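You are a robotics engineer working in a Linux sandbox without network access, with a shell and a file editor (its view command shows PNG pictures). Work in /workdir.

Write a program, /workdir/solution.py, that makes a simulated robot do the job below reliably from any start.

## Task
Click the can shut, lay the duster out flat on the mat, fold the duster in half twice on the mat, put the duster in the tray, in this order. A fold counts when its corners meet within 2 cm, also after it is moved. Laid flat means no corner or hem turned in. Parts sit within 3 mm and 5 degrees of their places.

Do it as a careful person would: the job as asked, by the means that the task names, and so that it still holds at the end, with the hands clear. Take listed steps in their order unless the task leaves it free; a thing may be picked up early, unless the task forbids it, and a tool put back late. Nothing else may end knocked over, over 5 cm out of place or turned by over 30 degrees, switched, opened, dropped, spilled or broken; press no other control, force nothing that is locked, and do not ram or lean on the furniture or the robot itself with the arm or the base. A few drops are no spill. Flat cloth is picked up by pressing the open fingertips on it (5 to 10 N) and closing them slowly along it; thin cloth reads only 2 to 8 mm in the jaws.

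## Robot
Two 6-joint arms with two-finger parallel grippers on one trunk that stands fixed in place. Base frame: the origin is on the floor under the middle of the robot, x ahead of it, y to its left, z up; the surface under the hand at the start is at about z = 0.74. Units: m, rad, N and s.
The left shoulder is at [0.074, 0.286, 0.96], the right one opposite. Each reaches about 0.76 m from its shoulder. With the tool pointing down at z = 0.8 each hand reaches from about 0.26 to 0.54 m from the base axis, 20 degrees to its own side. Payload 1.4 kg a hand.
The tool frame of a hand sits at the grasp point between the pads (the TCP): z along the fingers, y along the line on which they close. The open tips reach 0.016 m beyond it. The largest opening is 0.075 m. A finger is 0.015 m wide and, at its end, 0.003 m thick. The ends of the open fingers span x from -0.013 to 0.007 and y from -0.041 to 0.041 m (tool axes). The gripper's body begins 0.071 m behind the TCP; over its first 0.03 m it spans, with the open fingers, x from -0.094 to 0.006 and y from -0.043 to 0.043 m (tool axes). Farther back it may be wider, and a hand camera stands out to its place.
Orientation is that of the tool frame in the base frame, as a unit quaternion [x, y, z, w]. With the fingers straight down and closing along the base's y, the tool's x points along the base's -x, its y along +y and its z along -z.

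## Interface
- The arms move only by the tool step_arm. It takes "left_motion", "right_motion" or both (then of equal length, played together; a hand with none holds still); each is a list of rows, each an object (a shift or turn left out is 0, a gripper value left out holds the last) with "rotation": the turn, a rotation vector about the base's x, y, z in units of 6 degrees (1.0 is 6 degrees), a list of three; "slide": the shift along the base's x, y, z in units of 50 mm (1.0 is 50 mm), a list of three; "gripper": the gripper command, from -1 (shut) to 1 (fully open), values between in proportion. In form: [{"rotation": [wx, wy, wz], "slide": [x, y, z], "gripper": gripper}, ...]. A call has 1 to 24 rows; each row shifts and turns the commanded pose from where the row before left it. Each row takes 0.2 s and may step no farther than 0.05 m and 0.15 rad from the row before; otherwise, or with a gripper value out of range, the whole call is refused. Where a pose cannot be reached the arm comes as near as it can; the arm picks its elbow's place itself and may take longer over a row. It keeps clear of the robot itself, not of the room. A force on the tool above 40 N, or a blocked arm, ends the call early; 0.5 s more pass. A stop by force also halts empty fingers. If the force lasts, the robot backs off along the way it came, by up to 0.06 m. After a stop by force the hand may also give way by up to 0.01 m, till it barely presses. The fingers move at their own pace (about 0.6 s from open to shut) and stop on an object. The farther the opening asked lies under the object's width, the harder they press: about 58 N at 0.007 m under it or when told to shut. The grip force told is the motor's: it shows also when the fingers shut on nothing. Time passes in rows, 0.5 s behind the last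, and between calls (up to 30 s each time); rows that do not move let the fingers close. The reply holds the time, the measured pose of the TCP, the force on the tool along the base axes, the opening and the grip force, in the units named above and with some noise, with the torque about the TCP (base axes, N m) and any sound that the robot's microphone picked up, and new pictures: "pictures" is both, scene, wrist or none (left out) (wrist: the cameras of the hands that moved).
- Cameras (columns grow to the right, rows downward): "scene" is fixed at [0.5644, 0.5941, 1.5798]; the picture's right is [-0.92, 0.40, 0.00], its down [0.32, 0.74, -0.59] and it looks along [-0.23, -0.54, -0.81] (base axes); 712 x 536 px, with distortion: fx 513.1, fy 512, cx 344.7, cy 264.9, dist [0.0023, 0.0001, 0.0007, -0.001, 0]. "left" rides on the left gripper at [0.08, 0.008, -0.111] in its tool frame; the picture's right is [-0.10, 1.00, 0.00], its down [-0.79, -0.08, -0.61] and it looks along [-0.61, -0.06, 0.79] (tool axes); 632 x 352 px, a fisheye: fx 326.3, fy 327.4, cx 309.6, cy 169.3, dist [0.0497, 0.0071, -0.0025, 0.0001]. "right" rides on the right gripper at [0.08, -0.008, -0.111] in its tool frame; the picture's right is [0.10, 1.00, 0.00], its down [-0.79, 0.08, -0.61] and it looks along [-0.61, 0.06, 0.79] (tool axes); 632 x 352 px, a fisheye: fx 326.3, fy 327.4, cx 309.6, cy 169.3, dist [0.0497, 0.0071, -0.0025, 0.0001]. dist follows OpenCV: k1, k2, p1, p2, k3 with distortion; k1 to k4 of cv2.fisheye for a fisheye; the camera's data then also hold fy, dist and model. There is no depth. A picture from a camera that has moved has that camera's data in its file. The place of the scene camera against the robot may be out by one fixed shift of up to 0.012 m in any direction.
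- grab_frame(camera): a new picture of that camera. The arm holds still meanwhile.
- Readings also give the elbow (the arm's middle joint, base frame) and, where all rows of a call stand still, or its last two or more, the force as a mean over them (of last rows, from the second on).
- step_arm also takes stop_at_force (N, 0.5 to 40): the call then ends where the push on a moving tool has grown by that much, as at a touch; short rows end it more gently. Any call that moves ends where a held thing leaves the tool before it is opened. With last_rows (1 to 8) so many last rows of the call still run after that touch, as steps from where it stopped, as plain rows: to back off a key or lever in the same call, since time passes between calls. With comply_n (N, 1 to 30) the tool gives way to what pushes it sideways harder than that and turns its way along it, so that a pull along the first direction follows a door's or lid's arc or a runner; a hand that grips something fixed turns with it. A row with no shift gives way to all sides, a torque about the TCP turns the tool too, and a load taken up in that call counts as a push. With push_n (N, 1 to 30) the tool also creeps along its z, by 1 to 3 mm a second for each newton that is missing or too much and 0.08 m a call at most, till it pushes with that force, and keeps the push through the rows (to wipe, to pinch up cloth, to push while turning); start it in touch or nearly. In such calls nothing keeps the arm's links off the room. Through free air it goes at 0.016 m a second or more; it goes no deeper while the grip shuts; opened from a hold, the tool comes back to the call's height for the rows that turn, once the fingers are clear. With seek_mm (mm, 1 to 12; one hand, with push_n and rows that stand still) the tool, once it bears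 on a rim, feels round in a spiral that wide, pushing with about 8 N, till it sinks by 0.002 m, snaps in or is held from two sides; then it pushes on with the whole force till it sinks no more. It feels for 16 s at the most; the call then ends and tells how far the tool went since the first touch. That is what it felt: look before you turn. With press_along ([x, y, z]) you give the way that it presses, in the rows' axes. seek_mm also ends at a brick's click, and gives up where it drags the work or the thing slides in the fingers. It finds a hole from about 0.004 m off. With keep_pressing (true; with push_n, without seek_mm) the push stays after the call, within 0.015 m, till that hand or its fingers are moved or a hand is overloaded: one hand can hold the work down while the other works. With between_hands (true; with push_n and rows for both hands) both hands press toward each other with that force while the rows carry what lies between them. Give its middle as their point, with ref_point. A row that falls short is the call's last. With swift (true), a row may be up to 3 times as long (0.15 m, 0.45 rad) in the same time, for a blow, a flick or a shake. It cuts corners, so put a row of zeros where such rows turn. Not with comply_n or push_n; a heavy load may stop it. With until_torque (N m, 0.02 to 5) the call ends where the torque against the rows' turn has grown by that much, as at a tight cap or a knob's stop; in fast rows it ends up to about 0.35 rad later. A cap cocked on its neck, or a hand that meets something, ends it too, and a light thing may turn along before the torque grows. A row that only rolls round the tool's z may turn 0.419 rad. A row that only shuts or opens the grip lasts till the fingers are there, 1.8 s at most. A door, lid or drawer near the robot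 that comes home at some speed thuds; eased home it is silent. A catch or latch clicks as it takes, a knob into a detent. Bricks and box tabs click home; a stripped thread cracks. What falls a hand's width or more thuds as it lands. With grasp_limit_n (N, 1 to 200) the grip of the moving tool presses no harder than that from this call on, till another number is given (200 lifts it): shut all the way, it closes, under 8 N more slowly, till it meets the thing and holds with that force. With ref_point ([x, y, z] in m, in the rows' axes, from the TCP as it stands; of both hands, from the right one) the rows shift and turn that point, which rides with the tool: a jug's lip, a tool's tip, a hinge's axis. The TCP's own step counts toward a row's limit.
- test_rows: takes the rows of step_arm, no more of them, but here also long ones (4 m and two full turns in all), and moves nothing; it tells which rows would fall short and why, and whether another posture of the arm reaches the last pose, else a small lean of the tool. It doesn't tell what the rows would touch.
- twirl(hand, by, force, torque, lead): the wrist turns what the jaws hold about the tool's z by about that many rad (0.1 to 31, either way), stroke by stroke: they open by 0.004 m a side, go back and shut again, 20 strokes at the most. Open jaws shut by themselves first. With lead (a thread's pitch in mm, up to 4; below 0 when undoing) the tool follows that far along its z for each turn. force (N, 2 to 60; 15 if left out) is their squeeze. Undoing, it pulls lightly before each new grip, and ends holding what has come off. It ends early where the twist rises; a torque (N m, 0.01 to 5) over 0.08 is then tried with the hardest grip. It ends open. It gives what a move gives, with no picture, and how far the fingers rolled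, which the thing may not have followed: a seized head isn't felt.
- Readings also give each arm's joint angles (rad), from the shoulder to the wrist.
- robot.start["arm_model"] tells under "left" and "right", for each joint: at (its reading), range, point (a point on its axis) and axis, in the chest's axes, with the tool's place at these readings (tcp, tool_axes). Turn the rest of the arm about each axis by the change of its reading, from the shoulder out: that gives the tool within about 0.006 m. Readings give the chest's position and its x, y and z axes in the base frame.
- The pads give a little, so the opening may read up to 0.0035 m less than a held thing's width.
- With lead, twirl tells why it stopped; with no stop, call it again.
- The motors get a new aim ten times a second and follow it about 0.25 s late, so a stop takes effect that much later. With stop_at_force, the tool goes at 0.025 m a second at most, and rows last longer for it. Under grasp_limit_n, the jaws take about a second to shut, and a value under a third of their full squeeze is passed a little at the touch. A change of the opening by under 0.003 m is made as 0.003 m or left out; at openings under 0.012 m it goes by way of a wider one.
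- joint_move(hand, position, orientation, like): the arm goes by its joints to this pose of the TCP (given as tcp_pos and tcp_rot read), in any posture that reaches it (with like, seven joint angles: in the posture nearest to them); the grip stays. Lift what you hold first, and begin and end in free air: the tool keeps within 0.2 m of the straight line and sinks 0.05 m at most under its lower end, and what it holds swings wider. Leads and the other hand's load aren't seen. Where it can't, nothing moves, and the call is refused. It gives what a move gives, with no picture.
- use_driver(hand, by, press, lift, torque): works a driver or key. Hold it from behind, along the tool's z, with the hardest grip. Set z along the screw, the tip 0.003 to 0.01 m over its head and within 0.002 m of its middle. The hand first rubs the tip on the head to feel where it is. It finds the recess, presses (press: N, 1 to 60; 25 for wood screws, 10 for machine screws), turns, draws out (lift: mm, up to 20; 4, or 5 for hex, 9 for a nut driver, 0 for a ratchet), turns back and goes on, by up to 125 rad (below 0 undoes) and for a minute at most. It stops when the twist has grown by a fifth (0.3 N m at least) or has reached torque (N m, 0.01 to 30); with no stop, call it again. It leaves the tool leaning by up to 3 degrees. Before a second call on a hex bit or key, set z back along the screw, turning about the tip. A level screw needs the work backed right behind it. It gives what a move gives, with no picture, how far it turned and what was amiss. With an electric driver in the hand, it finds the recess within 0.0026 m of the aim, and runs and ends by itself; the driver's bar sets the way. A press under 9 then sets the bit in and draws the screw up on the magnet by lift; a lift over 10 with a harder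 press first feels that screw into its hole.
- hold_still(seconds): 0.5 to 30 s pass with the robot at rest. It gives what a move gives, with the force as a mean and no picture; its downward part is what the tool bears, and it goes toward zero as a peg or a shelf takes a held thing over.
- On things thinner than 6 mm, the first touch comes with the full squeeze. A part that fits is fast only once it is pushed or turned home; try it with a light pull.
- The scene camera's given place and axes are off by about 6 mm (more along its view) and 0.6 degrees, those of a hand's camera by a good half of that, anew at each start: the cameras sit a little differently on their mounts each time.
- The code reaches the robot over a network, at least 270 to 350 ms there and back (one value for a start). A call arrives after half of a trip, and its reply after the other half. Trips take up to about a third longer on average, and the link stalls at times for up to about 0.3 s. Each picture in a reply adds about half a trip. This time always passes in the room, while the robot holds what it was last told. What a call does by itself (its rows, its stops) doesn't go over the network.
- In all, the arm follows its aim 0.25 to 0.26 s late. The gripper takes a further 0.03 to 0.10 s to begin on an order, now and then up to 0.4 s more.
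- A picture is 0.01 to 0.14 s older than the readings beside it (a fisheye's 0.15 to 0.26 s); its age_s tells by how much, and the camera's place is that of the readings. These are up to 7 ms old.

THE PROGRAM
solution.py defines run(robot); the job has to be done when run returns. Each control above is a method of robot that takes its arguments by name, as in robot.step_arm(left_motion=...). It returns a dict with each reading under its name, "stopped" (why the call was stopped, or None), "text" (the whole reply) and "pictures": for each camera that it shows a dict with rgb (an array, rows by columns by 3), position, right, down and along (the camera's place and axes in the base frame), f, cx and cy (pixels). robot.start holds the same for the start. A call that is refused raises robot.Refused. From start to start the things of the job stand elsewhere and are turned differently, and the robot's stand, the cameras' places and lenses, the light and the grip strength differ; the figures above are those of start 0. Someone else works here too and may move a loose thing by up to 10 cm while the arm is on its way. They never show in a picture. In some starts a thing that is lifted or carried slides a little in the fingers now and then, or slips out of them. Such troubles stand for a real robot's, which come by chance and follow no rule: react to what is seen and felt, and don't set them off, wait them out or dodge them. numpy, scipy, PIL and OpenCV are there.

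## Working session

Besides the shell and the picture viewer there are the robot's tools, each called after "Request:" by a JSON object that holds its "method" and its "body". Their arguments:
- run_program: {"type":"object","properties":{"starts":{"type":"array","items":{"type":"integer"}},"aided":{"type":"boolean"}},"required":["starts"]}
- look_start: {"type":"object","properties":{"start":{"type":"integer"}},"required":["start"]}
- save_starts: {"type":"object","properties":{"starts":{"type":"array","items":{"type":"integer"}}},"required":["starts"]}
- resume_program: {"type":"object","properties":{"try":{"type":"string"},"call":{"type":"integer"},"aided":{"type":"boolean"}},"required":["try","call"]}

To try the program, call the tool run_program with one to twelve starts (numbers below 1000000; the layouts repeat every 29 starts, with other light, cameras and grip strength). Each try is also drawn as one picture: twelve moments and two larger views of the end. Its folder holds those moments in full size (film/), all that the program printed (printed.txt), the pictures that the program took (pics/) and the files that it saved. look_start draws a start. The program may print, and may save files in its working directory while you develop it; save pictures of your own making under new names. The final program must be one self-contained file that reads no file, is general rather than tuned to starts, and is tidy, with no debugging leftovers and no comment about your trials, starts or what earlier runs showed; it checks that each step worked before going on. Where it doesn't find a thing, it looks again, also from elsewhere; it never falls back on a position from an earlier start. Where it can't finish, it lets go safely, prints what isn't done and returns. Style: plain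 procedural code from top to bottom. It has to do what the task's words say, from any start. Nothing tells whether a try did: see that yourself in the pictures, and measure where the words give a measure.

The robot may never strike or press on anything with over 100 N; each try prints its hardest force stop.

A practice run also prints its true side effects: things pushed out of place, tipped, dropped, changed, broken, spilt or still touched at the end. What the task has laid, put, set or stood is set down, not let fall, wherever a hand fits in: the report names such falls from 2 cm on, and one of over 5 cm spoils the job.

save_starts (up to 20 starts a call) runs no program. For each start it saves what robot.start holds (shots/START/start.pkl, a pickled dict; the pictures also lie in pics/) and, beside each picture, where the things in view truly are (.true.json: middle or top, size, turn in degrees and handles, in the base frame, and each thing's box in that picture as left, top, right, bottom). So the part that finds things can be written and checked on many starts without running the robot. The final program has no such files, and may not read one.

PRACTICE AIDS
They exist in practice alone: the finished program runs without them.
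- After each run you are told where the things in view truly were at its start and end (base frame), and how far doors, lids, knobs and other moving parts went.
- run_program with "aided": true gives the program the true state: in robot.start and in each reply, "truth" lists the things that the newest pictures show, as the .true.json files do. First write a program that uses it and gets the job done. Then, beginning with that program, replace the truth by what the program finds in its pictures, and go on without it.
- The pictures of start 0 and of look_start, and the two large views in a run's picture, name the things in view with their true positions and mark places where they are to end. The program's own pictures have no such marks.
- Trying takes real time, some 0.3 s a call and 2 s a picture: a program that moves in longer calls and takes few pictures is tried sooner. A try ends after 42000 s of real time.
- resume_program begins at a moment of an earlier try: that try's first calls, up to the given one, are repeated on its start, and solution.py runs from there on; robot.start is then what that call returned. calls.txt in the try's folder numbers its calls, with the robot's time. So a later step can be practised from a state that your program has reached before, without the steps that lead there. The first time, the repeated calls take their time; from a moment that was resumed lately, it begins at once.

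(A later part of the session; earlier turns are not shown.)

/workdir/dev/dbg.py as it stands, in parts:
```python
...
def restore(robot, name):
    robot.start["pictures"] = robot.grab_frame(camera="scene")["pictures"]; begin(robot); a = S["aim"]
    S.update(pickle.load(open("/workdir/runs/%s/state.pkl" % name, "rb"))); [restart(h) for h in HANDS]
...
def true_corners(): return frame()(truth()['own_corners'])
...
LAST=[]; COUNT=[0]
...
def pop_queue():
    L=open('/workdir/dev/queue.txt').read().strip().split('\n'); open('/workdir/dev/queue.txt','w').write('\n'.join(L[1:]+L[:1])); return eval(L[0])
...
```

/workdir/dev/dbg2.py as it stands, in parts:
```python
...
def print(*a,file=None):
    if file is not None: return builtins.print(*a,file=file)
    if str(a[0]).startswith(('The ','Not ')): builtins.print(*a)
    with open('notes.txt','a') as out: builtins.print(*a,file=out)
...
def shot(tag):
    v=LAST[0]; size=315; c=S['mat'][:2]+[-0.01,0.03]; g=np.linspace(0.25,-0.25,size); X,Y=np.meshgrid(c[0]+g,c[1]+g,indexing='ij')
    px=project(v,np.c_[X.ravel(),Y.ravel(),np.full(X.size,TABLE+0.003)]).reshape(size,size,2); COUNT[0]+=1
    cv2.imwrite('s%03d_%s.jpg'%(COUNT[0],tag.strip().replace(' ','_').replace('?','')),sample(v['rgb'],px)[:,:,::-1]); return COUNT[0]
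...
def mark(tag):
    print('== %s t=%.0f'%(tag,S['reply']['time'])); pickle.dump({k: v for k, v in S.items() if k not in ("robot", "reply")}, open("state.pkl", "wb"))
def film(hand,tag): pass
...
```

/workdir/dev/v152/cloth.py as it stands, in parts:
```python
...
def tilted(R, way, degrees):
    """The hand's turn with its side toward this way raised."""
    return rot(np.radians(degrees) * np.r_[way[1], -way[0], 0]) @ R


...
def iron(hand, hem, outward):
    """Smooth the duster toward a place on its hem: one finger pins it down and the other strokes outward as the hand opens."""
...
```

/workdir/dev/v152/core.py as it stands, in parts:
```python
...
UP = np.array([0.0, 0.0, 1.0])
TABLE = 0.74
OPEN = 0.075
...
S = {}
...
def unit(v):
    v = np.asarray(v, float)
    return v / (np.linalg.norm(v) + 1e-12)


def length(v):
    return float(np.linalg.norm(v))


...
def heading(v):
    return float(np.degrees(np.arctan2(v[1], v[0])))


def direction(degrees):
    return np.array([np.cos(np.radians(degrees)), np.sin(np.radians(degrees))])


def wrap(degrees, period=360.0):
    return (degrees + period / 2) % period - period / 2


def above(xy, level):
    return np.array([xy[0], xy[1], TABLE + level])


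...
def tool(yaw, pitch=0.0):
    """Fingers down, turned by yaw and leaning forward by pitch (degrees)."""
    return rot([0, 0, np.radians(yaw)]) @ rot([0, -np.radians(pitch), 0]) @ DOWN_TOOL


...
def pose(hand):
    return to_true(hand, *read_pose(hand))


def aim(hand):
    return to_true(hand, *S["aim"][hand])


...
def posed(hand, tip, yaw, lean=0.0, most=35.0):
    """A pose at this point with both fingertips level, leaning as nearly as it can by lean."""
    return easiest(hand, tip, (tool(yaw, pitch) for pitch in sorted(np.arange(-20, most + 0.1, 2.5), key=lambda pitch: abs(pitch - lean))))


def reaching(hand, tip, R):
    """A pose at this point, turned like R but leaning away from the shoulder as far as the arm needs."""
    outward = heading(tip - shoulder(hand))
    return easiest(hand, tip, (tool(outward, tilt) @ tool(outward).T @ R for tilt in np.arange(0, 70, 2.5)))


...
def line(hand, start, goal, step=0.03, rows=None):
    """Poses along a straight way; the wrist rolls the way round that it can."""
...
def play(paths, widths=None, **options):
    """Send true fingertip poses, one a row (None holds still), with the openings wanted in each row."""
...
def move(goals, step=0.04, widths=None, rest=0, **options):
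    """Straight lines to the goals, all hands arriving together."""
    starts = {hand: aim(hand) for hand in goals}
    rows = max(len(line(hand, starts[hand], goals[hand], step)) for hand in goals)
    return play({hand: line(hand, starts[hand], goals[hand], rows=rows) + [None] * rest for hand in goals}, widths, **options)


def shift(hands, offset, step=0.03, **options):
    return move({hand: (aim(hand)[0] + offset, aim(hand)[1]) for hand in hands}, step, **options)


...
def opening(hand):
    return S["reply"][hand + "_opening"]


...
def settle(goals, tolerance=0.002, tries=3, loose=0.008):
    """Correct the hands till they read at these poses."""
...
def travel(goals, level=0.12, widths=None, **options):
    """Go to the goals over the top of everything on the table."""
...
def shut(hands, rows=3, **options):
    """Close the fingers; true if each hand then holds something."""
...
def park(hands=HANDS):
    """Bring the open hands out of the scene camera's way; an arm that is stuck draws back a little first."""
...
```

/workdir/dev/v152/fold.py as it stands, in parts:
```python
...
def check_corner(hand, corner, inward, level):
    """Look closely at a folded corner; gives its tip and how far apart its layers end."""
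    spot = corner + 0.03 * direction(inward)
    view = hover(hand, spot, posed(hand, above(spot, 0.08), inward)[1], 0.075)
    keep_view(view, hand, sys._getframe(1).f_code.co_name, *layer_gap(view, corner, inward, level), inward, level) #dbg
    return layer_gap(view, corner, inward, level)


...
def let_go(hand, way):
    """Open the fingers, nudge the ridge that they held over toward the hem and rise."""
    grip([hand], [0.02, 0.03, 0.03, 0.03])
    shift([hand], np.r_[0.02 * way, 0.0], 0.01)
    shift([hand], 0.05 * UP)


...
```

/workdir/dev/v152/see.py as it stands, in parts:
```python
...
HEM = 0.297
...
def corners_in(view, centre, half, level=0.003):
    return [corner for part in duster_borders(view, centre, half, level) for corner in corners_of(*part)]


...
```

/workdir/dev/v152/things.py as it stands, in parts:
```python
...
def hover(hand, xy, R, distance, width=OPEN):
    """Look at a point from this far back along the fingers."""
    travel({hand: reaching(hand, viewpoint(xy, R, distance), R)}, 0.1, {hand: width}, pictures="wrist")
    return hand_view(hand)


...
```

```bash
cd /workdir/dev; cat see.py cloth.py
```

```text
# ---------------------------------------------------------------- seeing the duster

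HEM = 0.297
STEP = 0.002


def covered(view):
    """The pixels that the robot itself fills."""
    log = view["log"]
    mask = tidy((np.ptp(log, axis=2) < 0.22) & (log.max(2) < 4.3), 5).astype(np.uint8)
    if view["name"] == "scene":
        return mask
    points = project(view, hand_points(*to_true(view["name"], view["pivot"], view["tool"]), view["opening"]))
    fingers = points[:30].reshape(5, 2, 3, 2)
    for part in (fingers[:, 0], fingers[:, 1], fingers[4]):
        cv2.fillConvexPoly(mask, cv2.convexHull(part.reshape(-1, 2).astype(np.int32)), 1)
    return cv2.dilate(mask, np.ones((9, 9), np.uint8))


def duster_borders(view, centre, half, level=0.003):
    """The outlines of the duster's visible parts, largest first: points anticlockwise in even steps, and which are not hidden."""
    cell = 0.0015 if half > 0.2 else 0.001
    grid, log, seen = overhead(view, centre, half, level, cell)
    hidden = ~seen | (overhead(dict(view, log=covered(view)), centre, half, level, cell)[1] > 0)
    hidden[[0, -1]] = hidden[:, [0, -1]] = True
    hidden = cv2.dilate(hidden.astype(np.uint8), np.ones((5, 5), np.uint8)) > 0
    borders = []
    for part in blobs(tidy(colour(log, "yellow") & seen), 0.0005 / cell ** 2):
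        columns, rows = max(cv2.findContours(part.astype(np.uint8), cv2.RETR_EXTERNAL, cv2.CHAIN_APPROX_NONE)[0], key=len)[:, 0].T
        points = sum(np.roll(grid[rows, columns], k, axis=0) for k in (-1, 0, 1)) / 3
        walked = np.r_[0, np.cumsum(np.linalg.norm(np.diff(points, axis=0), axis=1))]
        picks = np.searchsorted(walked, np.arange(0, walked[-1], STEP))
        if cv2.contourArea(points.astype(np.float32), True) < 0:
            picks = picks[::-1]
        borders.append((points[picks], ~hidden[rows, columns][picks]))
    return borders


def duster_border(view, centre, half, level=0.003):
    return (duster_borders(view, centre, half, level) or [(np.zeros((0, 2)), np.zeros(0, bool))])[0]


def hem_from(border, sure, start, way):
    """The straight stretch of outline that leaves a point: a point on it, its direction and its length."""
    found = border[start], unit(border[(start + 10 * way) % len(border)] - border[start]), 0.0
    for reach in (0.025, 0.04, 0.06, 0.08, 0.12, 0.16, 0.2, 0.25):
        picks = (start + way * np.arange(4, int(reach / STEP))) % len(border)
        middle = border[picks].mean(0)
        along, across = np.linalg.svd(border[picks] - middle, full_matrices=False)[2]
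        if not sure[picks].all() or np.abs((border[picks] - middle) @ across).max() > 0.002 + 0.025 * reach:
            break
        found = (middle, along * np.sign(along @ found[1]), reach) if reach < 0.1 else found[:2] + (reach,)
    return found


def corners_of(border, sure):
    """The outline's tips. Ways and hems are the directions and straight lengths to the right and left, seen from outside."""
    ahead, behind = np.roll(border, -10, axis=0) - border, np.roll(border, 10, axis=0) - border
    angles = np.degrees(np.arctan2(behind[:, 1], behind[:, 0]) - np.arctan2(ahead[:, 1], ahead[:, 0])) % 360
    sharpest = np.min([np.roll(angles, k) for k in range(-7, 8)], axis=0) if len(border) else angles
    corners = []
    for i in np.nonzero((angles == sharpest) & (angles < 140) & sure)[0]:
        (a, right, hem_a), (b, left, hem_b) = hem_from(border, sure, i, 1), hem_from(border, sure, i, -1)
        angle, tip = (heading(left) - heading(right)) % 360, border[i]
        if 60 < angle < 120 and min(hem_a, hem_b) > 0:
            tip = a + right * np.linalg.solve(np.c_[right, -left], b - a)[0]
        blunt = np.linalg.norm(border - tip, axis=1).min()
        corners.append({"tip": tip, "point": border[i], "angle": angle, "inward": heading(right) + angle / 2, "ways": (right, left),
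                        "hems": (hem_a, hem_b), "blunt": blunt, "clean": abs(angle - 90) < 15 and min(hem_a, hem_b) > 0.03 and blunt < 0.008})
    return corners


def corners_in(view, centre, half, level=0.003):
    return [corner for part in duster_borders(view, centre, half, level) for corner in corners_of(*part)]


def area_of(border):
    """An outline's area as a share of the whole duster's."""
    return cv2.contourArea(border.astype(np.float32)) / HEM ** 2 if len(border) else 0.0


def corner_at(border, sure, point, inward):
    """The corner at a point of an outline; where the outline is round, a blunt one stands in."""
    near = [c for c in corners_of(border, sure) if length(c["point"] - point) < 0.012 and abs(wrap(c["inward"] - inward)) < 50]
    blunt = {"tip": point, "point": point, "angle": 180, "inward": inward, "ways": (direction(inward - 45), direction(inward + 45)),
             "hems": (0, 0), "blunt": 0.02, "clean": False}
    return min(near, key=lambda c: length(c["point"] - point), default=blunt)


def outermost(parts, outward, centre=(0, 0), reach=np.inf):
    """The visible corner that stands out farthest in a direction, within reach of a point, or None."""
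    found = []
    for border, sure in parts:
        points = border[sure & (np.linalg.norm(border - centre, axis=1) < reach)]
        if len(points):
            found.append(corner_at(border, sure, points[np.argmax(points @ direction(outward))], outward + 180))
    return max(found, key=lambda c: c["point"] @ direction(outward), default=None)


def four_corners(border, face=0.0):
    """The outline's corners toward near right, far right, far left and near left, and the sides that end at them."""
    if not len(border):
        return None, np.zeros(4)
    four = [outermost([(border, np.ones(len(border), bool))], face + outward) for outward in (-135, -45, 45, 135)]
    return four, np.array([length(four[k]["tip"] - four[k - 1]["tip"]) for k in range(4)])


def beyond_mat(border):
    """How far an outline reaches over the mat's edge."""
    x, y, turn, a, b = S["mat"]
    return float((np.abs((border - [x, y]) @ rot([0, 0, turn])[:2, :2]) - [a, b]).max())


def layer_gap(view, near, inward, level):
    """At a folded corner: the tip that all layers' hems frame, and how far apart the layers' own tips lie. Edges show as fine shadows."""
    grid, log, seen = overhead(view, near + 0.03 * direction(inward), 0.075, level, 0.0005)
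    hems, lost = np.array([direction(inward - 45), direction(inward + 45)]), 0.04
    cloth = blobs(tidy(colour(log, "yellow") & seen), 8000)
    if not cloth:
        return near, lost
    shade = cv2.GaussianBlur(log[..., :2].mean(2), (0, 0), 1.3)
    slope = np.dstack([cv2.Sobel(shade, -1, 0, 1), cv2.Sobel(shade, -1, 1, 0)])
    slope /= np.median(np.linalg.norm(slope[cloth[0]], axis=1)) + 1e-6
    steep = np.linalg.norm(slope, axis=2)
    plain = cloth[0] & ~np.any(blobs((steep > 2.4) & (np.abs(slope @ direction(inward)) > 0.3 * steep), 70), axis=0)
    top = blobs(cv2.distanceTransform(plain.astype(np.uint8), cv2.DIST_L2, 5) > 10, 1000)

    def tip_of(mask, reach):
        inside = grid[mask] @ hems.T
        return inside[inside.sum(1) < inside.sum(1).min() + reach].min(0) @ hems

    tip = tip_of(cloth[0], 0.03)
    depth = (grid - tip) @ hems.T
    inner = (cv2.erode(cloth[0].astype(np.uint8), np.ones((21, 21), np.uint8)) > 0) & (depth.min(2) > 0.026) & (depth.sum(2) < 0.1)
    flap = (np.abs(slope[inner] @ direction(inward)) > 3.5).sum()
    DBG[:] = grid, log, top and top[0], ~plain, flap, [] #dbg
    if not top or flap > 200:
        return tip, lost
    tips = [tip_of(top[0], 0.008) - 0.011 * direction(inward)]
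    for k, short in enumerate(hems @ (tips[0] - tip)):
        if short > 0.007:
            tips.append(tip_of(cloth[0] & (depth[..., k] < short - 0.004), 0.004))
    DBG[5] = tips #dbg
    return tip, max(length(a - b) for a in tips for b in tips + [tip])


# ---------------------------------------------------------------- holding the duster

PRESS = {"push_n": 7, "press_along": [0, 0, -1]}
AWKWARD = 3.5
HANG = 0.345


def obstacles(hand):
    """Posts on the can, the tray and the other hand."""
    other = OTHER[hand]
    return np.vstack([ring(S["can"], 0.03, 0.045), tray_posts(*S["tray"]), hand_points(*pose(other), opening(other))])


def facing(hand, xy, yaw, lean=0, width=0.04):
    """The cheapest way to stand on a point with the fingers facing about along yaw: its cost and the hand's turn."""
    p, posts, best = above(xy, 0.0), obstacles(hand), (np.inf, None)
    for off in (0, 15, -15, 30, -30, 45, -45):
        if abs(off) / 30 < best[0]:
            R = posed(hand, p, yaw + off, lean)[1]
            cost = (abs(off) / 30 + 4 * (1 + R[2, 2]) + 30 * max(0, 0.2 - margin(hand, p, R))
                    + 300 * max(0, 0.015 - clearance(hand_points(p, R, width), posts)))
            best = min(best, (cost, R), key=lambda choice: choice[0])
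    return best


def tilted(R, way, degrees):
    """The hand's turn with its side toward this way raised."""
    return rot(np.radians(degrees) * np.r_[way[1], -way[0], 0]) @ R


def pinch(hand, xy, R, width=0.04, level=0.008):
    """Press the open fingertips down, close them slowly and lift a little."""
    if not lower(hand, above(xy, level), R, widths={hand: width}):
        return False
    press([hand], width, 5, **PRESS)
    z, roll = height(hand), np.degrees(pose(hand)[1][2, 1]); off = (pose(hand)[0][:2] - xy) @ R[:2, :2] * 1000 #dbg
    shut([hand], 6, **PRESS)
    S["pinched"] = pose(hand)[0][:2]
    move({hand: (above(aim(hand)[0], 0.02), R)}, 0.012, rest=1)
    print(" pinch %s %s w %.0f roll %.1f/%.1f lean %.0f off %.0f %.0f z %.1f up %.0f o %.1f" % (hand, sys._getframe(1).f_code.co_name, width * 1000, np.degrees(R[2, 1]), roll, np.degrees(np.arcsin(-R[2, 0])), *off, z * 1000, height(hand) * 1000, opening(hand) * 1000)) #dbg
    return holding([hand]) and opening(hand) > 0.0012


def take_corner(hand, corner, bite):
    """Pinch a corner this far in from its tip, after a close look at it; a miss is followed by another kind of bite."""
    for deeper, width, tilt in ((0, 0.058, 0), (0.003, 0.045, 0), (0.004, 0.06, 2), (0.006, 0.06, -2)):
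        cost, R = facing(hand, corner["point"], corner["inward"], width=width)
        if cost > AWKWARD:
            continue
        parts = duster_borders(hover(hand, corner["point"], R, 0.07, width), corner["point"], 0.1)
        corner = outermost(parts, corner["inward"] + 180, corner["point"], 0.04)
        if corner is None:
            return False
        if pinch(hand, corner["point"] + (bite + deeper) * direction(corner["inward"]), tilted(R, R[:, 1], tilt), width):
            return True
    return False


def take_tip(hand, tip, inward):
    """Creep up on a tip that stands out of the heap till the fingers catch its very end."""
    outward = -direction(inward)
    for distance in (0.14, 0.06):
        cost, R = facing(hand, tip + 0.01 * outward, inward, 20)
        if cost > AWKWARD:
            return False
        border, sure = duster_border(hover(hand, tip, R, distance), tip, 0.12, 0.012)
        near = border[sure & (np.linalg.norm(border - tip, axis=1) < 0.3 * distance)]
        if not len(near):
            return False
        tip = near[np.argmax(near @ outward)]
    ahead = unit(-R[:2, 0])
    if not lower(hand, above(tip - 0.014 * ahead, 0.004), R):
        return False
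    for k in range(7):
        if shut([hand]) and opening(hand) > 0.0014:
            print(" crept", k, opening(hand)) #dbg
            return True
        grip([hand], [0.04])
        settle({hand: (above(tip + (0.005 * k - 0.009) * ahead, 0.004), R)}, 0, 1)
    return False


def take_end(hand, corner):
    """Take a corner by its very tip, or else by a pinch."""
    return take_tip(hand, corner["point"], corner["inward"]) or take_corner(hand, corner, 0.004)


def take_patch(hand, xy, level):
    """Pinch up whatever lies on top at a point."""
    cost, R = facing(hand, xy, heading(xy - shoulder(hand)[:2]))
    travel({hand: (above(xy, 0.08), R)}, 0.1, {hand: 0.04})
    return cost < AWKWARD and pinch(hand, xy, R, level=level)


def side_by_side(middle, face, span, level, toe=35):
    """Poses for both hands, level and turned toward each other."""
    return {hand: reaching(hand, above(middle + side * span / 2 * direction(face + 90), level), tool(face - side * toe))
            for hand, side in SIDE.items()}


def sweep(start, face, span, stops, toe=35, **options):
    """Carry both hands side by side through stops: each a way ahead of the start and a height. True if both still hold."""
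    paths, last = {hand: [] for hand in HANDS}, {hand: aim(hand) for hand in HANDS}
    for ahead, level in stops:
        goals = side_by_side(start + ahead * direction(face), face, span, level, toe)
        rows = max(len(line(hand, last[hand], goals[hand], 0.025)) for hand in HANDS)
        for hand in HANDS:
            paths[hand] += line(hand, last[hand], goals[hand], rows=rows)
        last = goals
    play({hand: path + [None] * 2 for hand, path in paths.items()}, **options)
    return holding(HANDS)


def carry(hand, start, way, yaw, stops, **options):
    """Take one hand through stops: each a way from the start and a height."""
    path, last = [], aim(hand)
    for ahead, level in stops:
        goal = reaching(hand, *posed(hand, above(start + ahead * way, level), yaw))
        path, last = path + line(hand, last, goal, 0.018), goal
    return play({hand: path + [None] * 2}, **options)


def release(hands, width=0.016):
    grip(hands, [width] * 3)
    move({hand: reaching(hand, aim(hand)[0] - 0.06 * aim(hand)[1][:, 2], aim(hand)[1]) for hand in hands}, 0.015)


def stand(goals, width):
    """Bring the hands just over these poses, ready to press down."""
    travel({hand: (p + 0.035 * UP, R) for hand, (p, R) in goals.items()}, 0.08, {hand: width for hand in goals})
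    return settle({hand: (p + 0.025 * UP, R) for hand, (p, R) in goals.items()}, 0.004, loose=0.012)


def iron(hand, hem, outward):
    """Smooth the duster toward a place on its hem: one finger pins it down and the other strokes outward as the hand opens."""
    way, gaps = direction(outward), np.linspace(0, 0.072, 9)[1:]
    pin = above(hem - 0.066 * way, 0.003)
    yaw = heading(pin - shoulder(hand))
    if stand({hand: (pin, tilted(posed(hand, pin, yaw + wrap(outward + 90 - yaw, 180), most=40)[1], way, 3.5))}, 0) and press([hand], 0, 9, **PRESS):
        p, R = aim(hand)
        play({hand: [(p + np.r_[gap / 2 * way, 0.025 * gap], R) for gap in gaps] + [None]}, {hand: gaps}, **PRESS)
    move({hand: (above(pose(hand)[0], 0.06), aim(hand)[1])}, 0.02)


def spread(corners):
    """Undo the pinch at corners: stand astride the ridge that it left and open the fingers."""
    spots = {hand: c["point"] + 0.03 * direction(c["inward"]) for hand, c in corners.items()}
    turns = {hand: facing(hand, spots[hand], wrap(c["inward"], 180), width=0.05) for hand, c in corners.items()}
    goals = {hand: (above(spots[hand], 0.003), R) for hand, (cost, R) in turns.items() if cost < AWKWARD}
< truncated lines 298-324 >
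..._duster(level=0.003):
    """With the hands out of the way, the duster's outline from the scene picture, or else from a hand's camera."""
    set_down()
    centre, view = S["mat"][:2], look()
    can, score = find_disc(view, LID, S["can"], 0.15, 0.045)
    S["can"] = can if score > 0.35 else S["can"]
    border, sure = duster_border(view, centre + [0.02, 0], 0.48, level)
    for hand, spot in (("right", (0.05, -0.22)), ("left", (0, 0)), ("right", (0, -0.4)), ("left", (0, 0.3))):
        if area_of(border) > 0.06 and sure.mean() > 0.5:
            break
        seen = duster_border(overlook(hand, centre + spot), centre + spot, 0.3, level)
        border, sure = max((border, sure), seen, key=lambda found: area_of(found[0]))
        park([hand])
    return border, sure


def take_two(four):
    """Take the two near corners of a duster that lies mostly open."""
    face = heading(four[3]["tip"] - four[0]["tip"]) - 90
    return abs(wrap(face)) < 40 and all(take_corner(hand, dict(corner, inward=face - 45 * SIDE[hand]), 0.004)
                                        for hand, corner in (("right", four[0]), ("left", four[3])))


def take_top(border, outward):
    """Take only the top layer of a folded duster, inside the corner that points this way; gives the hand, or None."""
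    tip = border[np.argmax(border @ direction(outward))]
    for inside in (0.045, 0.07, 0.1):
        spot = tip - inside * direction(outward)
        hand = "right" if length(spot - shoulder("right")[:2]) < 0.52 else "left"
        if take_patch(hand, spot, 0.02):
            return hand
        park([hand])
    return None


def take_one(border, sure, attempt):
    """Take a corner that lies clear, else a tip of the heap or its middle; gives the hand, or None."""
    middle = border.mean(0)
    corners = [(facing(hand, c["tip"], c["inward"])[0] + SIDE[hand] - 10 * min(c["hems"]), hand, c)
               for c in corners_of(border, sure) if c["clean"] and area_of(border) > 0.55 for hand in HANDS]
    for _, hand, corner in sorted(corners, key=lambda choice: choice[0])[:2]:
        if take_corner(hand, corner, 0.008):
            return hand
        park()
    hand = min(HANDS, key=lambda hand: length(middle - shoulder(hand)[:2]) + (0.12, 0.12, -0.02)[attempt % 3] * SIDE[hand])
    seen = duster_border(overlook(hand, middle, 0.2), middle, 0.19, 0.015)[0] if area_of(border) < 0.33 else border
    if area_of(seen) < 0.06:
        return None
    middle = (seen.min(0) + seen.max(0)) / 2
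    for turn in np.roll([-135, 180, -90, 135], -attempt)[:3]:
        tip = seen[np.argmax(seen @ direction(turn * -SIDE[hand]))]
        if take_end(hand, {"point": tip, "inward": heading(middle - tip)}):
            return hand
    return hand if take_patch(hand, middle, 0.03) else None


def trail(hand, start, way, yaw, stops):
    """Let the duster hang from one hand, then draw it onto the mat so that its lowest point, a corner, trails behind."""
    if height(hand) < 0.2:
        move({hand: reaching(hand, above(aim(hand)[0], 0.13), aim(hand)[1])}, 0.03)
        move({hand: posed(hand, above(aim(hand)[0], 0.2), heading(aim(hand)[0] - shoulder(hand)), 10, 60)}, 0.03)
    move({hand: posed(hand, above((start + aim(hand)[0][:2]) / 2, 0.42), yaw, 30, 70)}, 0.03)
    move({hand: posed(hand, above(start, 0.43), yaw, 30, 70)}, 0.03, rest=4)
    report(" hang") #dbg
    for along, level in stops:
        move({hand: posed(hand, above(start + along * direction(way), level), yaw, 20, 70)}, 0.025)
    return holding([hand])


def regrip(hand):
    """Lay the duster down away from the robot and take the corner that trails; gives the hand, or None."""
    start = np.array([0.3, min(S["mat"][1] - 0.05, 0.11)])
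    trail(hand, start, 0, heading(start + [0.15, 0] - shoulder(hand)[:2]), [(0.0, 0.39), (0.08, 0.31), (0.25, 0.13), (0.3, 0.04)])
    tail = outermost([find_duster()], 180)
    print(" regrip", tail and (tail["tip"], round(tail["angle"]), tail["hems"])) #dbg
    for hand in ("right", "left"):
        if tail and take_end(hand, tail):
            return hand
        park([hand])
    return None


def take_hem(least):
    """Trail the duster from the right hand and, if it is long enough, take a hem near the trailing corner with the left."""
    start = np.array([S["mat"][0] / 2 + 0.19, min(S["mat"][1] + 0.13, 0.265)])
    if not trail("right", start, -100, 70, [(0.0, 0.39), (0.1, 0.32), (0.31, 0.13)]):
        return False
    spot, held = start - [0, 0.01], pose("right")[0][:2]
    parts = duster_borders(hover("left", spot, posed("left", above(spot, 0.1), -80)[1], 0.17), spot, 0.19)
    tail = outermost(parts, 80)
    print(" tail", tail and (tail["tip"], round(tail["angle"]), tail["hems"], round(length(tail["point"] - held), 3))) #dbg
    if tail is None or length(tail["point"] - held) < least:
        return False
    side = 0 if tail["hems"][1] < 0.05 < tail["hems"][0] else 1
    border = np.vstack([border for border, _ in parts])
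    spot = border[np.argmin(np.linalg.norm(border - tail["point"] - 0.06 * tail["ways"][side], axis=1))]
    inward = direction(heading(spot - tail["point"]) + (90, -90)[side])
    cost, R = facing("left", spot, heading(held - spot))
    if cost > AWKWARD:
        return False
    travel({"left": (above(spot + 0.012 * inward, 0.04), R)}, 0.06, {"left": 0.04})
    return any(pinch("left", spot + bite * inward, tilted(R, R[:, 1] * (R[:2, 1] @ inward), tilt))
               for bite, tilt in ((0.008, 3), (0.024, 0), (0.012, 5)))


def take_neighbour():
    """Hang the duster between a corner and the far hem, lay the corner that hangs lowest on the mat and take it instead of the hem."""
    start = np.array([near_edge(), S["mat"][1]])
    sweep(start, 0, 0.26, [(0.06, 0.2)], 60)
    sweep(start, 0, 0.3, [(0.0, 0.27)], 60)
    if not sweep(start, 0, 0.3, [(0.0, 0.24), (0.1, 0.17), (0.27, 0.05)], 50):
        return False
    move({"left": reaching("left", aim("left")[0] - 0.03 * UP, aim("left")[1])}, 0.015, rest=1)
    grip(["left"], [0.02, 0.04, 0.04])
    spot, held = start + [0.07, 0], pose("right")[0][:2]
    corner = outermost(duster_borders(hover("left", spot, posed("left", above(spot, 0.1), -30)[1], 0.16), spot, 0.19), 170)
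    print(" next", corner and (corner["tip"], round(corner["angle"]), corner["hems"], round(length(corner["tip"] - held), 3))); report(" wedge") #dbg
    return corner is not None and length(corner["point"] - held) > 0.17 and take_corner("left", corner, 0.008)


def open_out(hand):
    """From any hold on the duster, work on till the hands hold two neighbouring corners."""
    for least in (0.27, 0.27, 0.26, 0.2):
        if hand == "right" and take_hem(least) and take_neighbour():
            return True
        park([OTHER[hand]])
        hand = holding([hand]) and regrip(hand)
        if not hand:
            break
    return False


def leave_corners(right, left):
    """Let go of the duster and, if it lies open, undo the pinch at these two of its four corners."""
    border, _ = find_duster()
    if area_of(border) > 0.8:
        four, _ = four_corners(border)
        spread({"right": four[right], "left": four[left]})


def lay_out(span):
    """Let the duster hang from two corners far out, then draw it flat onto the mat toward the robot."""
    start = np.array([max(S["mat"][0] - S["mat"][3] + 0.032, 0.262), S["mat"][1] + 0.005])
    far = next((ahead for ahead in np.arange(0.38, 0.28, -0.01)
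                if min(margin(hand, *goal) for hand, goal in side_by_side(start + [ahead, 0], 0, span, 0.3).items()) > 0.15), 0.28)
    sweep(between_hands(), 0, span - 0.025, [(0.03, 0.15)])
    if sweep(start, 0, span - 0.01, [(far - 0.27, 0.32)]):
        sweep(start, 0, span, [(far, 0.3), (far - 0.01, 0.25), (far - 0.15, 0.17), (0.13, 0.095)])
        sweep(start, 0, span + 0.018, [(0.06, 0.04), (0.0, 0.012)])
    leave_corners(0, 3)


def turn_over(span):
    """Let the duster hang from two corners and draw it flat away from the robot, so that its other face is up."""
    start = np.array([0.27, S["mat"][1]])
    if sweep(between_hands(), 0, span, [(0.06, 0.15), (0.08, HANG)]):
        sweep(start, 0, span, [(0.0, HANG)])
        sweep(start, 0, span, [(0.0, 0.26), (0.08, 0.18)])
        sweep(start, 0, span + 0.018, [(0.23, 0.08), (0.3, 0.035), (0.34, 0.012)], 60)
    leave_corners(1, 2)


def best_side(four, sides, stuck):
    """The side to hang the duster from, counted from the near one: it has true corners, and the duster is short across it."""
    faults = [abs(sides[k] - HEM + 0.007) + 0.5 * (sides[k - 1] + sides[k - 3])
              + sum(0.0003 * min(abs(c["angle"] - 90), 40) for c in (four[k - 1], four[k])) for k in range(4)]
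    print(" faults", (np.array(faults) - 0.29) * 1000) #dbg
    return int(np.argmin(np.add(faults, [0.2 if stuck else -0.02, 0.008, 1, 0])))


def steer(four, by, diagonal):
    """Press on the corners of a diagonal and steer the duster to the mat's middle, turning it by this angle and pulling it taut."""
    right, left = four[diagonal]["point"], four[diagonal + 2]["point"]
    middle, goal = (right + left) / 2, np.array([max(S["mat"][0] - 0.03, 0.394), S["mat"][1]])
    radius, paths = length(left - right) / 2 - 0.045, {hand: [] for hand in HANDS}
    for t in np.linspace(0, 1, 5 + 4 * int(abs(by) / 25)):
        for hand, side in SIDE.items():
            spot = middle + t * (goal - middle) + side * radius * direction(heading(left - right) + t * by)
            paths[hand].append(reaching(hand, above(spot, 0.0), tool((t - 0.5) * by - 15 * side)))
    going = stand({hand: paths[hand][0] for hand in HANDS}, 0) and press(HANDS, 0, 10, **PRESS)
    for k in range(1, len(paths["left"]), 4):
        going = going and play({hand: [(np.r_[p[:2], aim(hand)[0][2]], R) for p, R in paths[hand][k:k + 4]] for hand in HANDS}, **PRESS)
    ends = {hand: goal + side * (radius + 0.012) * direction(heading(left - right) + by) for hand, side in SIDE.items()}
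    for _ in range(2):
        lag = {hand: np.clip(ends[hand] - pose(hand)[0][:2], -0.02, 0.02) for hand in HANDS}
        going = going and move({hand: (aim(hand)[0] + np.r_[lag[hand], 0], aim(hand)[1]) for hand in HANDS}, 0.006, rest=1, **PRESS)
    move({hand: (np.r_[pose(hand)[0][:2], aim(hand)[0][2]], aim(hand)[1]) for hand in HANDS}, 0.02)
    shift(HANDS, 0.08 * UP, 0.02)


def turned_in(border):
    """The corners that an open duster lacks, by number: where its outline ends there, and which way the tip should point."""
    (middle, _, turn), ears = cv2.minAreaRect(border.astype(np.float32)), {}
    for k, corner in enumerate(four_corners(border)[0]):
        outward = wrap(turn, 90) - 135 + 90 * k
        reach = ((border - middle) @ direction(outward)).max()
        if corner["blunt"] > 0.008 or corner["angle"] > 110 or reach < 0.184:
            ears[k] = middle + reach * direction(outward), outward
    return ears


def diagonals(four):
    return [four[k + 2]["point"] - four[k]["point"] for k in (0, 1)]


def lies_flat(border, least):
    """Whether an outline is that of the whole duster, with no corner or hem turned in."""
    four, sides = four_corners(border)
    if four: print("flat? %.3f" % area_of(border), sides, np.array([*map(length, diagonals(four))]), [(round(c["angle"]), round(c["blunt"] * 1000)) for c in four], "%.3f" % beyond_mat(border)); report(" truly t=%.0f" % S["reply"]["time"]) #dbg
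    return (area_of(border) > least and sides.min() > 0.26 and min(map(length, diagonals(four))) > 0.385
            and (area_of(border) > least + 0.025 or not turned_in(border)))


def well_placed(border, over):
    """Whether an outline lies square on the mat, give or take this much, where both hands can take its near corners."""
    right, _, _, left = (corner["point"] for corner in four_corners(border)[0])
    return beyond_mat(border) < over and min(right[0], left[0]) > 0.232 and abs(heading(left - right) - 90) < 25


def smooth(turned):
    """If the duster lies open, pull it taut along its diagonals and stroke out corners that are turned in. Gives its outline."""
    (border, sure), diagonal, strokes = find_duster(), None, [0] * 4
    for turn in range(4):
        if area_of(border) < (0.8, 0.82, 0.87, 0.9)[turn] or (lies_flat(border, 0.945 - 0.005 * turn) and well_placed(border, 0.004)):
            break
        four, _ = four_corners(border)
        stroking = turn % 2 != turned or area_of(border) > 0.94
        ears = {k: ear for k, ear in turned_in(border).items() if stroking and strokes[k] < 2}
        print(" side", "".join("e%d" % k for k in ears) or "s") #dbg
        for k, (end, outward) in ears.items():
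            iron(HANDS[k < 2], end + (0.012, 0.026)[strokes[k]] * direction(outward), outward)
            park([HANDS[k < 2]])
            strokes[k] += 1
        if not ears:
            diagonal = int(np.argmin([*map(length, diagonals(four))])) if diagonal is None else 1 - diagonal
            steer(four, 90 - heading(sum(diagonals(four))), diagonal)
        border, sure = find_duster()
    return border, sure


def lay_flat():
    """Work the duster open till it lies flat on the mat within both hands' reach; gives its corners, or None."""
    passes, before, near_misses, tucked_under, doubled = 0, 0.0, 0, False, S.pop("doubled", None)
    for attempt in range(12):
        if S["reply"]["time"] > LIMIT: return None #dbg
        (border, sure), tucked_under = smooth(tucked_under), False
        if not len(border):
            continue
        (four, sides), area = four_corners(border), area_of(border)
        if lies_flat(border, max(0.895, 0.925 - 0.01 * near_misses)) and well_placed(border, 0.012):
            return four
        near_misses += area > 0.895
        if area > min(0.56 + 0.07 * passes, 0.8) and sides.max() > 0.25:
            side = best_side(four, sides, area < before + 0.3 * (0.95 - before))
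            by = wrap(90 - heading(four[side - 1]["tip"] - four[side]["tip"]))
            tucked_under = area > 0.82 and bool({1, 2} & {(k - side) % 4 for k in turned_in(border)})
            print(" side", "NRFL"[side] + "O" * tucked_under, round(by)) #dbg
            if abs(by) > 30 or min(four[0]["point"][0], four[3]["point"][0]) < 0.232:
                steer(four, np.clip(by, -100, 100), int(by < -20))
                four, sides = four_corners(find_duster()[0])
                report(" turned") #dbg
            passes, before, doubled = passes + 1, 0.0 if side or tucked_under else area, None
            if 0.18 < sides[0] < 0.33 and take_two(four):
                (turn_over if tucked_under else lay_out)(np.clip(sides[0], 0.245, 0.265))
        else:
            in_tray = length(border.mean(0) - S["tray"][0]) < 0.08
            hand = take_top(border, doubled or -135) if doubled or in_tray else take_one(border, sure, attempt)
            passes, before, doubled = 0, 0.0, None
            if hand and open_out(hand):
                lay_out(0.258)
                doubled = 135
    return None
```

```bash
cd /workdir/runs/153_start70; python3 -c "
import cv2,numpy as np
a=[cv2.resize(cv2.imread(f),(640,420)) for f in ['z008_laid.jpg','z011_free.jpg','w009_laid.jpg','w012_end.jpg']]
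cv2.imwrite('/workdir/tmp/a.png',np.vstack([np.hstack(a[:2]),np.hstack(a[2:])]))"; tail -5 calls.txt
```

```text
179 387.6 s step_arm
180 389.4 s step_arm
181 394.2 s step_arm
182 394.6 s grab_frame
183 397.4 s step_arm
```

View /workdir/tmp/a.png

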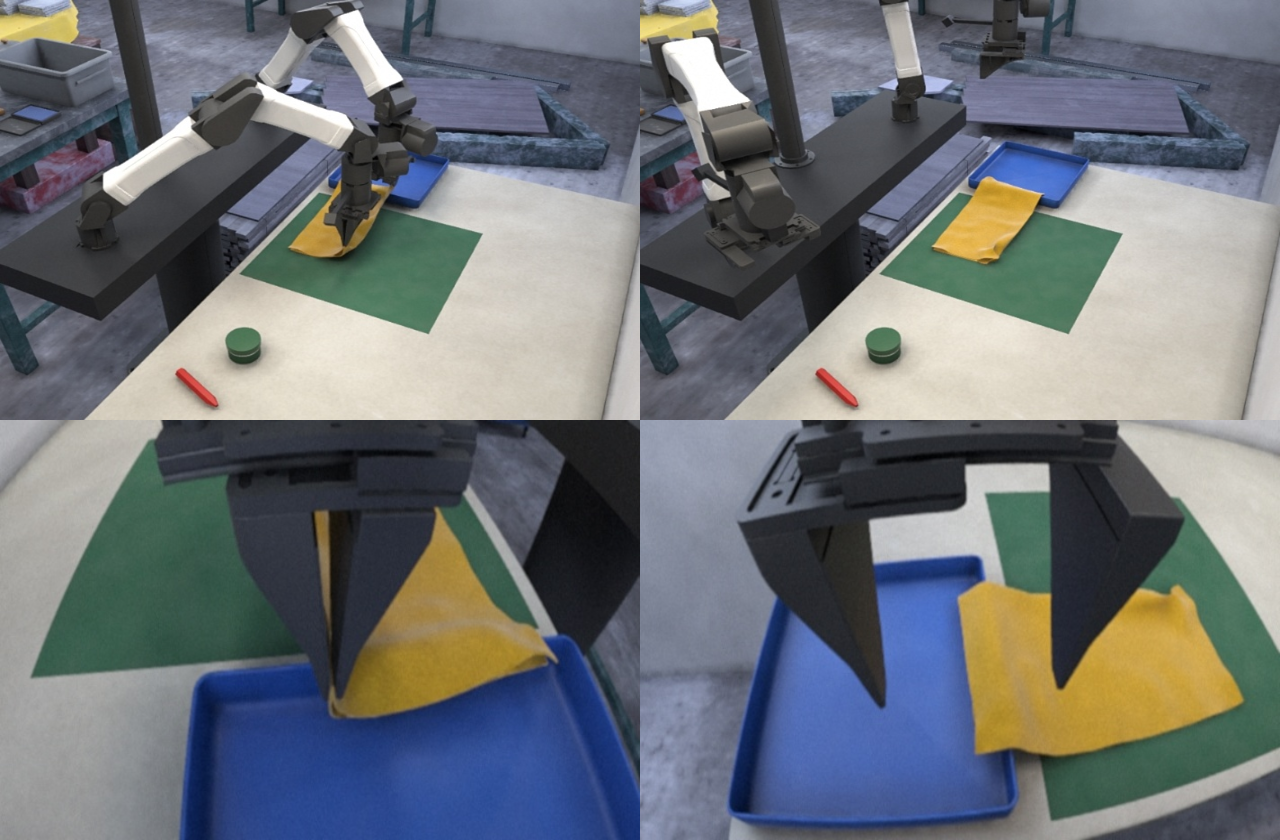

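```bash
cd /workdir/dev; cat dbg.py; cat m.sh; cat e51.py; grep -n "def set_down" -B12 -A22 cloth.py
```

```text
import time, pickle, os
np.set_printoptions(precision=3, suppress=True, linewidth=170)
T0 = time.time()
def truth(name="duster"):
    for cam in ("scene", "right", "left"):
        g = S["robot"].grab_frame(camera=cam); r = [t for t in g["truth"] if t["name"] == name]
        if cam == "scene": LAST[:] = [g["pictures"][cam]]
        if r: return r[0]
    return {"centre": None}
def frame():
    m = np.array([t for t in S["robot"].start["truth"] if t["name"] == "mat"][0]["top"]) if "off" not in S else None
    if m is not None: S["off"] = m
    return lambda p: np.r_[S["mat"][:2], 0] + (np.array(p) - S["off"] * [1, 1, 0]) @ rot([0, 0, S["mat"][2]]).T
def cloth(tag=""):
    t = truth(); c = frame()(t["own_corners"])
    d = [round(float(np.linalg.norm(c[i] - c[j])), 3) for i, j in [(0, 1), (1, 2), (2, 3), (3, 0), (0, 2), (1, 3)]]
    print("%.0f" % S["reply"]["time"], tag, c.round(3).tolist(), t["lies_open"], t["top_z"], d)
    return c
def show(tag, hands=HANDS):
    r = S["reply"]
    print("%.0f %s" % (r["time"], tag), *["%s p%s aim%s f%s o%.4f" % (h[0], pose(h)[0], aim(h)[0], r[h + "_wrist_force"], r[h + "_opening"]) for h in hands], (r["stopped"] or "")[24:90])
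def keep():
    pickle.dump({k: v for k, v in S.items() if k not in ("robot", "reply")}, open("state.pkl", "wb"))
def restore(robot, name):
    robot.start["pictures"] = robot.grab_frame(camera="scene")["pictures"]; begin(robot); a = S["aim"]
    S.update(pickle.load(open("/workdir/runs/%s/state.pkl" % name, "rb"))); [restart(h) for h in HANDS]
def both(x,yc,w,h,yaw=25,step=0.025,least=15,**o):
    move({hd: posed(hd,above((x,yc+w/2*SIDE[hd]),h),-yaw*SIDE[hd],least,65) for hd in HANDS},step,**o)
def note(tag):
    c = frame()(truth()["own_corners"]); 
    print("%.0f"%S["reply"]["time"], tag, (c*100).round(0).astype(int).tolist(), *["%s%s %.1f"%(h[0],(pose(h)[0]*100).round(0).astype(int).tolist(),opening(h)*1000) for h in HANDS if opening(h)<0.03])
    return c
def dists(c): return [round(length(c[i]-c[j])*100) for i,j in [(0,1),(1,2),(2,3),(3,0),(0,2),(1,3)]]
def startno(): return int(os.getcwd().split('start')[-1])
def true_corners(): return frame()(truth()['own_corners'])
def report(tag):
    t=truth(); c=frame()(t['own_corners']); print(tag,'open %.2f top %.3f'%(t['lies_open'],t['top_z']),dists(c)); return c,frame()(t['centre']),t['lies_open']
import sys
_play=play
def play(paths,widths=None,**o):
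    ok=_play(paths,widths,**o); r=S['reply']; f=sys._getframe(1); names=[]
    while f and len(names)<3:
        if f.f_code.co_name not in ('move','shift','grip','<genexpr>'): names.append(f.f_code.co_name)
        f=f.f_back
    with open('log.txt','a') as out:
        print('%.0f'%r['time'],'<'.join(names[:2]),*['%s %s d%s y%.0f p%.0f r%.1f f%s o%.1f'%(h[0],np.round((pose(h)[0]-TABLE*UP)*1000).astype(int),np.round((aim(h)[0]-pose(h)[0])*1000).astype(int),heading(pose(h)[1][:,1])-90,np.degrees(np.arcsin(-pose(h)[1][2,0])),np.degrees(np.arcsin(pose(h)[1][2,1])),np.round(r[h+'_wrist_force']).astype(int),opening(h)*1000) for h in paths],'STOP '+r['stopped'][:110] if r['stopped'] else '',r.get('heard') or '',*[l[:150] for l in r['text'].split('\n') if not l.startswith(('left_','right_','left joints','right joints','time','chest','stopped','heard')) and 'picture' not in l and l.strip()],file=out)
    return ok
def pairs(tag):
    t=truth(); c=frame()(t['own_corners']); print(tag,'open %.2f top %.3f'%(t['lies_open'],t['top_z']),((c-TABLE*UP)*1000).round().astype(int).tolist(),[round(length(c[i]-c[j])*1000) for i,j in [(0,1),(1,2),(2,3),(3,0),(0,2),(1,3)]]); return c
import builtins
def print(*a,file=None):
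    if file is not None: return builtins.print(*a,file=file)
    with open('notes.txt','a') as out: builtins.print(*a,file=out)
LAST=[]; COUNT=[0]
def shot(tag):
    v=make_view('scene',S['reply'],LAST[0]); size=315; c=S['mat'][:2]+[-0.01,0.03]; g=np.linspace(0.25,-0.25,size); X,Y=np.meshgrid(c[0]+g,c[1]+g,indexing='ij')
    px=project(v,np.c_[X.ravel(),Y.ravel(),np.full(X.size,TABLE+0.003)]).reshape(size,size,2); COUNT[0]+=1
    cv2.imwrite('s%03d_%s.jpg'%(COUNT[0],tag.strip().replace(' ','_').replace('?','')),sample(v['rgb'],px)[:,:,::-1]); return COUNT[0]
def report(tag):
    t=truth(); c=frame()(t['own_corners']); print('#%d'%shot('%s %.2f'%(tag,t['lies_open'])),tag.strip(),'%.2f'%t['lies_open'],dists(c),'z',np.round((c[:,2]-TABLE)*100).astype(int)); return c
def pairs(tag):
    t=truth(); c=frame()(t['own_corners']); print('#%d'%shot(tag),tag.strip(),'%.2f'%t['lies_open'],((c-TABLE*UP)*1000).round().astype(int).tolist(),sorted(round(length(c[i]-c[j])*1000) for i,j in [(0,1),(1,2),(2,3),(3,0),(0,2),(1,3)])); return c
def mark(tag):
    print('== %s t=%.0f'%(tag,S['reply']['time'])); keep()
def film(hand,tag):
    im=(S['reply'] if hand in S['reply'].get('pictures',{}) else S['robot'].grab_frame(camera=hand))['pictures'][hand]['rgb'][::-1,::-1,::-1]; COUNT[0]+=1; cv2.imwrite('w%03d_%s.jpg'%(COUNT[0],tag),im)
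def pairs(tag):
    t=truth(); c=frame()(t['own_corners']); c=c[np.argsort(c[:,1])]
    print('#%d'%shot(tag),tag.strip(),'%.2f'%t['lies_open'],((c-TABLE*UP)*1000).round().astype(int).tolist(),[d for d in sorted(round(length(c[i]-c[j])*1000) for i,j in [(0,1),(1,2),(2,3),(3,0),(0,2),(1,3)]) if d<200][-2:]); return c
def pop_queue():
    L=open('/workdir/dev/queue.txt').read().strip().split('\n'); open('/workdir/dev/queue.txt','w').write('\n'.join(L[1:]+L[:1])); return eval(L[0])
def peek(hand, tag, tip, inward):
    v = hover(hand, tip + 0.015 * direction(inward), posed(hand, above(tip, 0.06), inward)[1], 0.06, OPEN); c = pairs(tag + hand[0])
    pickle.dump(({k: x for k, x in v.items() if k != "log"}, {k: x for k, x in S.items() if k in ("error", "tip", "mat", "white", "tray")}, c, tip, inward), open("p%03d_%s.pkl" % (COUNT[0], tag), "wb"))
DBG=[]
def keep_view(v, hand, tag, tip, gap, inward, level):
    tag='tray' if level>0.01 else 'twice' if level>0.005 else 'once'; c = pairs(tag + hand[0]); print(' gap %.0f e%d'%(gap*1000,DBG[4] if DBG else -1))
    pickle.dump(({k: x for k, x in v.items() if k != "log"}, {k: x for k, x in S.items() if k in ("error", "tip", "mat", "white", "tray")}, c, tip, inward), open("p%03d_%s.pkl" % (COUNT[0], tag), "wb"))
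_fold_once=fold_once
def fold_once(four):
    c=true_corners(); S['roles']=[int(np.argmin(np.linalg.norm(c[:,:2]-four[k]['point'],axis=1))) for k in (1,0,3,2)]; return _fold_once(four)
def pairs(tag):
    t=truth(); c=frame()(t['own_corners']); c=c[S.get('roles',np.argsort(c[:,2]))]
    print('#%d'%shot(tag),tag.strip(),'%.2f'%t['lies_open'],((c-TABLE*UP)*1000).round().astype(int).tolist()); return c
def closeup(hand, c, tag):
    spot=c["point"]+0.02*direction(c["inward"]); yaw=heading(spot-shoulder(hand)[:2]); yaw+=np.clip(wrap(c["inward"]-yaw),-60,60)
    v=hover(hand, spot+0.02*direction(yaw), posed(hand, above(spot,0.08), yaw)[1], 0.07); t=true_corners(); k=np.argmin(np.linalg.norm(t[:,:2]-c["point"],axis=1))
    im=v["rgb"][...,::-1].copy(); u,w=project(v,t[k])[0]; cv2.circle(im,(int(u),int(w)),2,(0,0,255),-1); u,w=project(v,above(spot,0))[0]
    COUNT[0]+=1; cv2.imwrite("s%03d_%s.jpg"%(COUNT[0],tag),cv2.resize(cv2.getRectSubPix(im,(200,200),(float(u),float(w)))[::-1,::-1],(315,315)))
    print("#%d"%COUNT[0],tag,((t[k]-TABLE*UP)*1000).round(),"diag %.0f"%(length(t[k]-t[k-2])*1000))
def side_truth(v, hand, tag, tip, inward):
    c=true_corners()[S["roles"]]; c=c[:2] if hand=="right" else c[2:]; COUNT[0]+=1
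    pickle.dump(({k: x for k, x in v.items() if k != "log"}, {k: x for k, x in S.items() if k in ("error", "tip", "mat", "white", "tray")}, c, tip, inward), open("p%03d_%s.pkl" % (COUNT[0], tag), "wb"))
    cv2.imwrite('w%03d_%s.jpg'%(COUNT[0],tag),v['rgb'][::-1,::-1,::-1]); return c.mean(0)[:2]
#!/bin/bash
cd /workdir/dev; ./mk.sh core.py things.py can.py tray.py see.py cloth.py fold.py main.py dbg.py "$@"
python3 und.py
V={}; LIMIT=1800
def setup(): pass
147-def spread(corners):
148-    """Undo the pinch at corners: stand astride the ridge that it left and open the fingers."""
149-    spots = {hand: c["point"] + 0.03 * direction(c["inward"]) for hand, c in corners.items()}
150-    turns = {hand: facing(hand, spots[hand], wrap(c["inward"], 180), width=0.05) for hand, c in corners.items()}
151-    goals = {hand: (above(spots[hand], 0.003), R) for hand, (cost, R) in turns.items() if cost < AWKWARD}
152-    if goals:
153-        if stand(goals, 0.02):
154-            press(goals, 0.02, 9, **PRESS)
155-            grip(goals, [0.03, 0.04] + [0.05] * 4, **PRESS)
156-        shift(goals, 0.08 * UP, 0.02)
157-
158-
159:def set_down():
160-    """Lower what the hands still hold of the duster, let go of it and draw the hands back."""
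161-    hands = [hand for hand in HANDS if holding([hand])]
162-    if hands:
163-        move({hand: reaching(hand, above(aim(hand)[0], 0.015), aim(hand)[1]) for hand in hands}, 0.025, rest=1)
164-        release(hands)
165-    park()
166-
167-
168-# ---------------------------------------------------------------- laying the duster flat
169-
170-def near_edge():
171-    return max(S["mat"][0] - S["mat"][3] + 0.02, 0.245)
172-
173-
174-def between_hands():
175-    return (aim("left")[0] + aim("right")[0])[:2] / 2
176-
177-
178-def find_duster(level=0.003):
179-    """With the hands out of the way, the duster's outline from the scene picture, or else from a hand's camera."""
180-    set_down()
181-    centre, view = S["mat"][:2], look()
```

```bash
cd /workdir/dev; cat > e69.py <<'E'
V={}; LIMIT=9999
def setup(): pass
def rel(tag):
    c=true_corners()[S["roles"]]*1000-[0,0,740]; shot(tag); scene(tag); print("%.0f"%S["reply"]["time"],tag,*["%d,%d,%d"%tuple(c[k]-c[0]) for k in (1,2,3)],"LR",c[0].round(),((pose("left")[0]-TABLE*UP)*1000).round(),"o %.1f"%(opening("left")*1000))
def scene(tag):
    COUNT[0]+=1; cv2.imwrite("z%03d_%s.jpg"%(COUNT[0],tag),LAST[0]["rgb"][...,::-1])
def find_end(spot, inward, yaw, level=0.004):
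    view = hover("left", spot - 0.035 * direction(yaw), posed("left", above(spot, 0.1), yaw)[1], 0.13, OPEN)
    ends = []
    for side in (-1, 1):
        near = spot + side * HEM / 4 * direction(inward + 90)
        tips = [c["tip"] for c in corners_in(view, spot, 0.14, level) if abs(wrap(c["inward"] - inward + 45 * side)) < 30
                and 55 < c["angle"] < 125 and max(c["hems"]) > 0.02 and length(c["tip"] - near) < 0.03]
        ends.append(min(tips, key=lambda tip: tip @ direction(inward - 45 * side), default=near))
    print(" end", ends)
    return ends
def run(robot):
    restore(robot, "153_start70"); P=pop_queue(); print(P); hand="left"; rel("start")
    face=90; right,left=np.array([0.39,-0.055]),np.array([0.385,0.228])
    (b, a), (d, c) = find_end(right, face, face - 90), find_end(left, face + 180, face - 90, 0.028)
    yaw=heading(c-d); way=direction(yaw-90); bite=P["bite"]; spot=d+P["along"]*direction(yaw)+bite*way
    R=tilted(tool(yaw),way,50)
    travel({hand:(above(spot-0.03*way,0.06),R)},0.1,{hand:0.045})
    move({hand:(above(spot-0.022*way,0.036),R)},0.01,rest=1); settle({hand:(above(spot-0.02*way,0.032),R)},0.003); film(hand,"before")
    shift([hand],np.r_[0.02*way,0],0.008,rest=1); settle({hand:(above(spot,0.032),R)}); film(hand,"astride"); rel("astride")
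    shut([hand],4); film(hand,"shut"); rel("shut")
    goal = a + 0.002 * unit(a - b); way=unit(goal-d); start=pose(hand)[0][:2]; yaw2=2*heading(way)+180-yaw
    far=(d+goal-2*start)@way+P["over"]
    def go(stops):
        path,last=[],aim(hand)
        for ahead,level,lean in stops:
            g=reaching(hand,above(start+ahead*way,level),tilted(tool(yaw2),way,lean)); path,last=path+line(hand,last,g,0.018),g
        play({hand:path+[None]*2})
    go([(0.01,0.055,40),(0.05,0.075,25)]); film(hand,"lift"); rel("lift")
    go([(0.11,0.075,10),(far-0.06,0.055,-10),(far-0.015,0.025,-20)]); film(hand,"coming"); rel("coming")
    settle({hand:(above(start+far*way,0.012),aim(hand)[1])},0.002,2); film(hand,"down"); rel("down")
    let_go(hand,way); film(hand,"let"); rel("let")
    for share in (0.55, 0.18):
        iron(hand, a + share * (b - a) - 0.008 * way, heading(way))
    park(); rel("ironed"); check_corner("right",a,45,0.007); mark("twice")
E
echo 'dict(bite=0.015,along=0.045,over=0.0)' > queue.txt; ./m.sh e69.py
```

```text
dups ['play', 'fold_once', 'find_end', 'run', 'report', 'pairs']
shadow cloth in layer_gap
undefined run {'refusal'}
```

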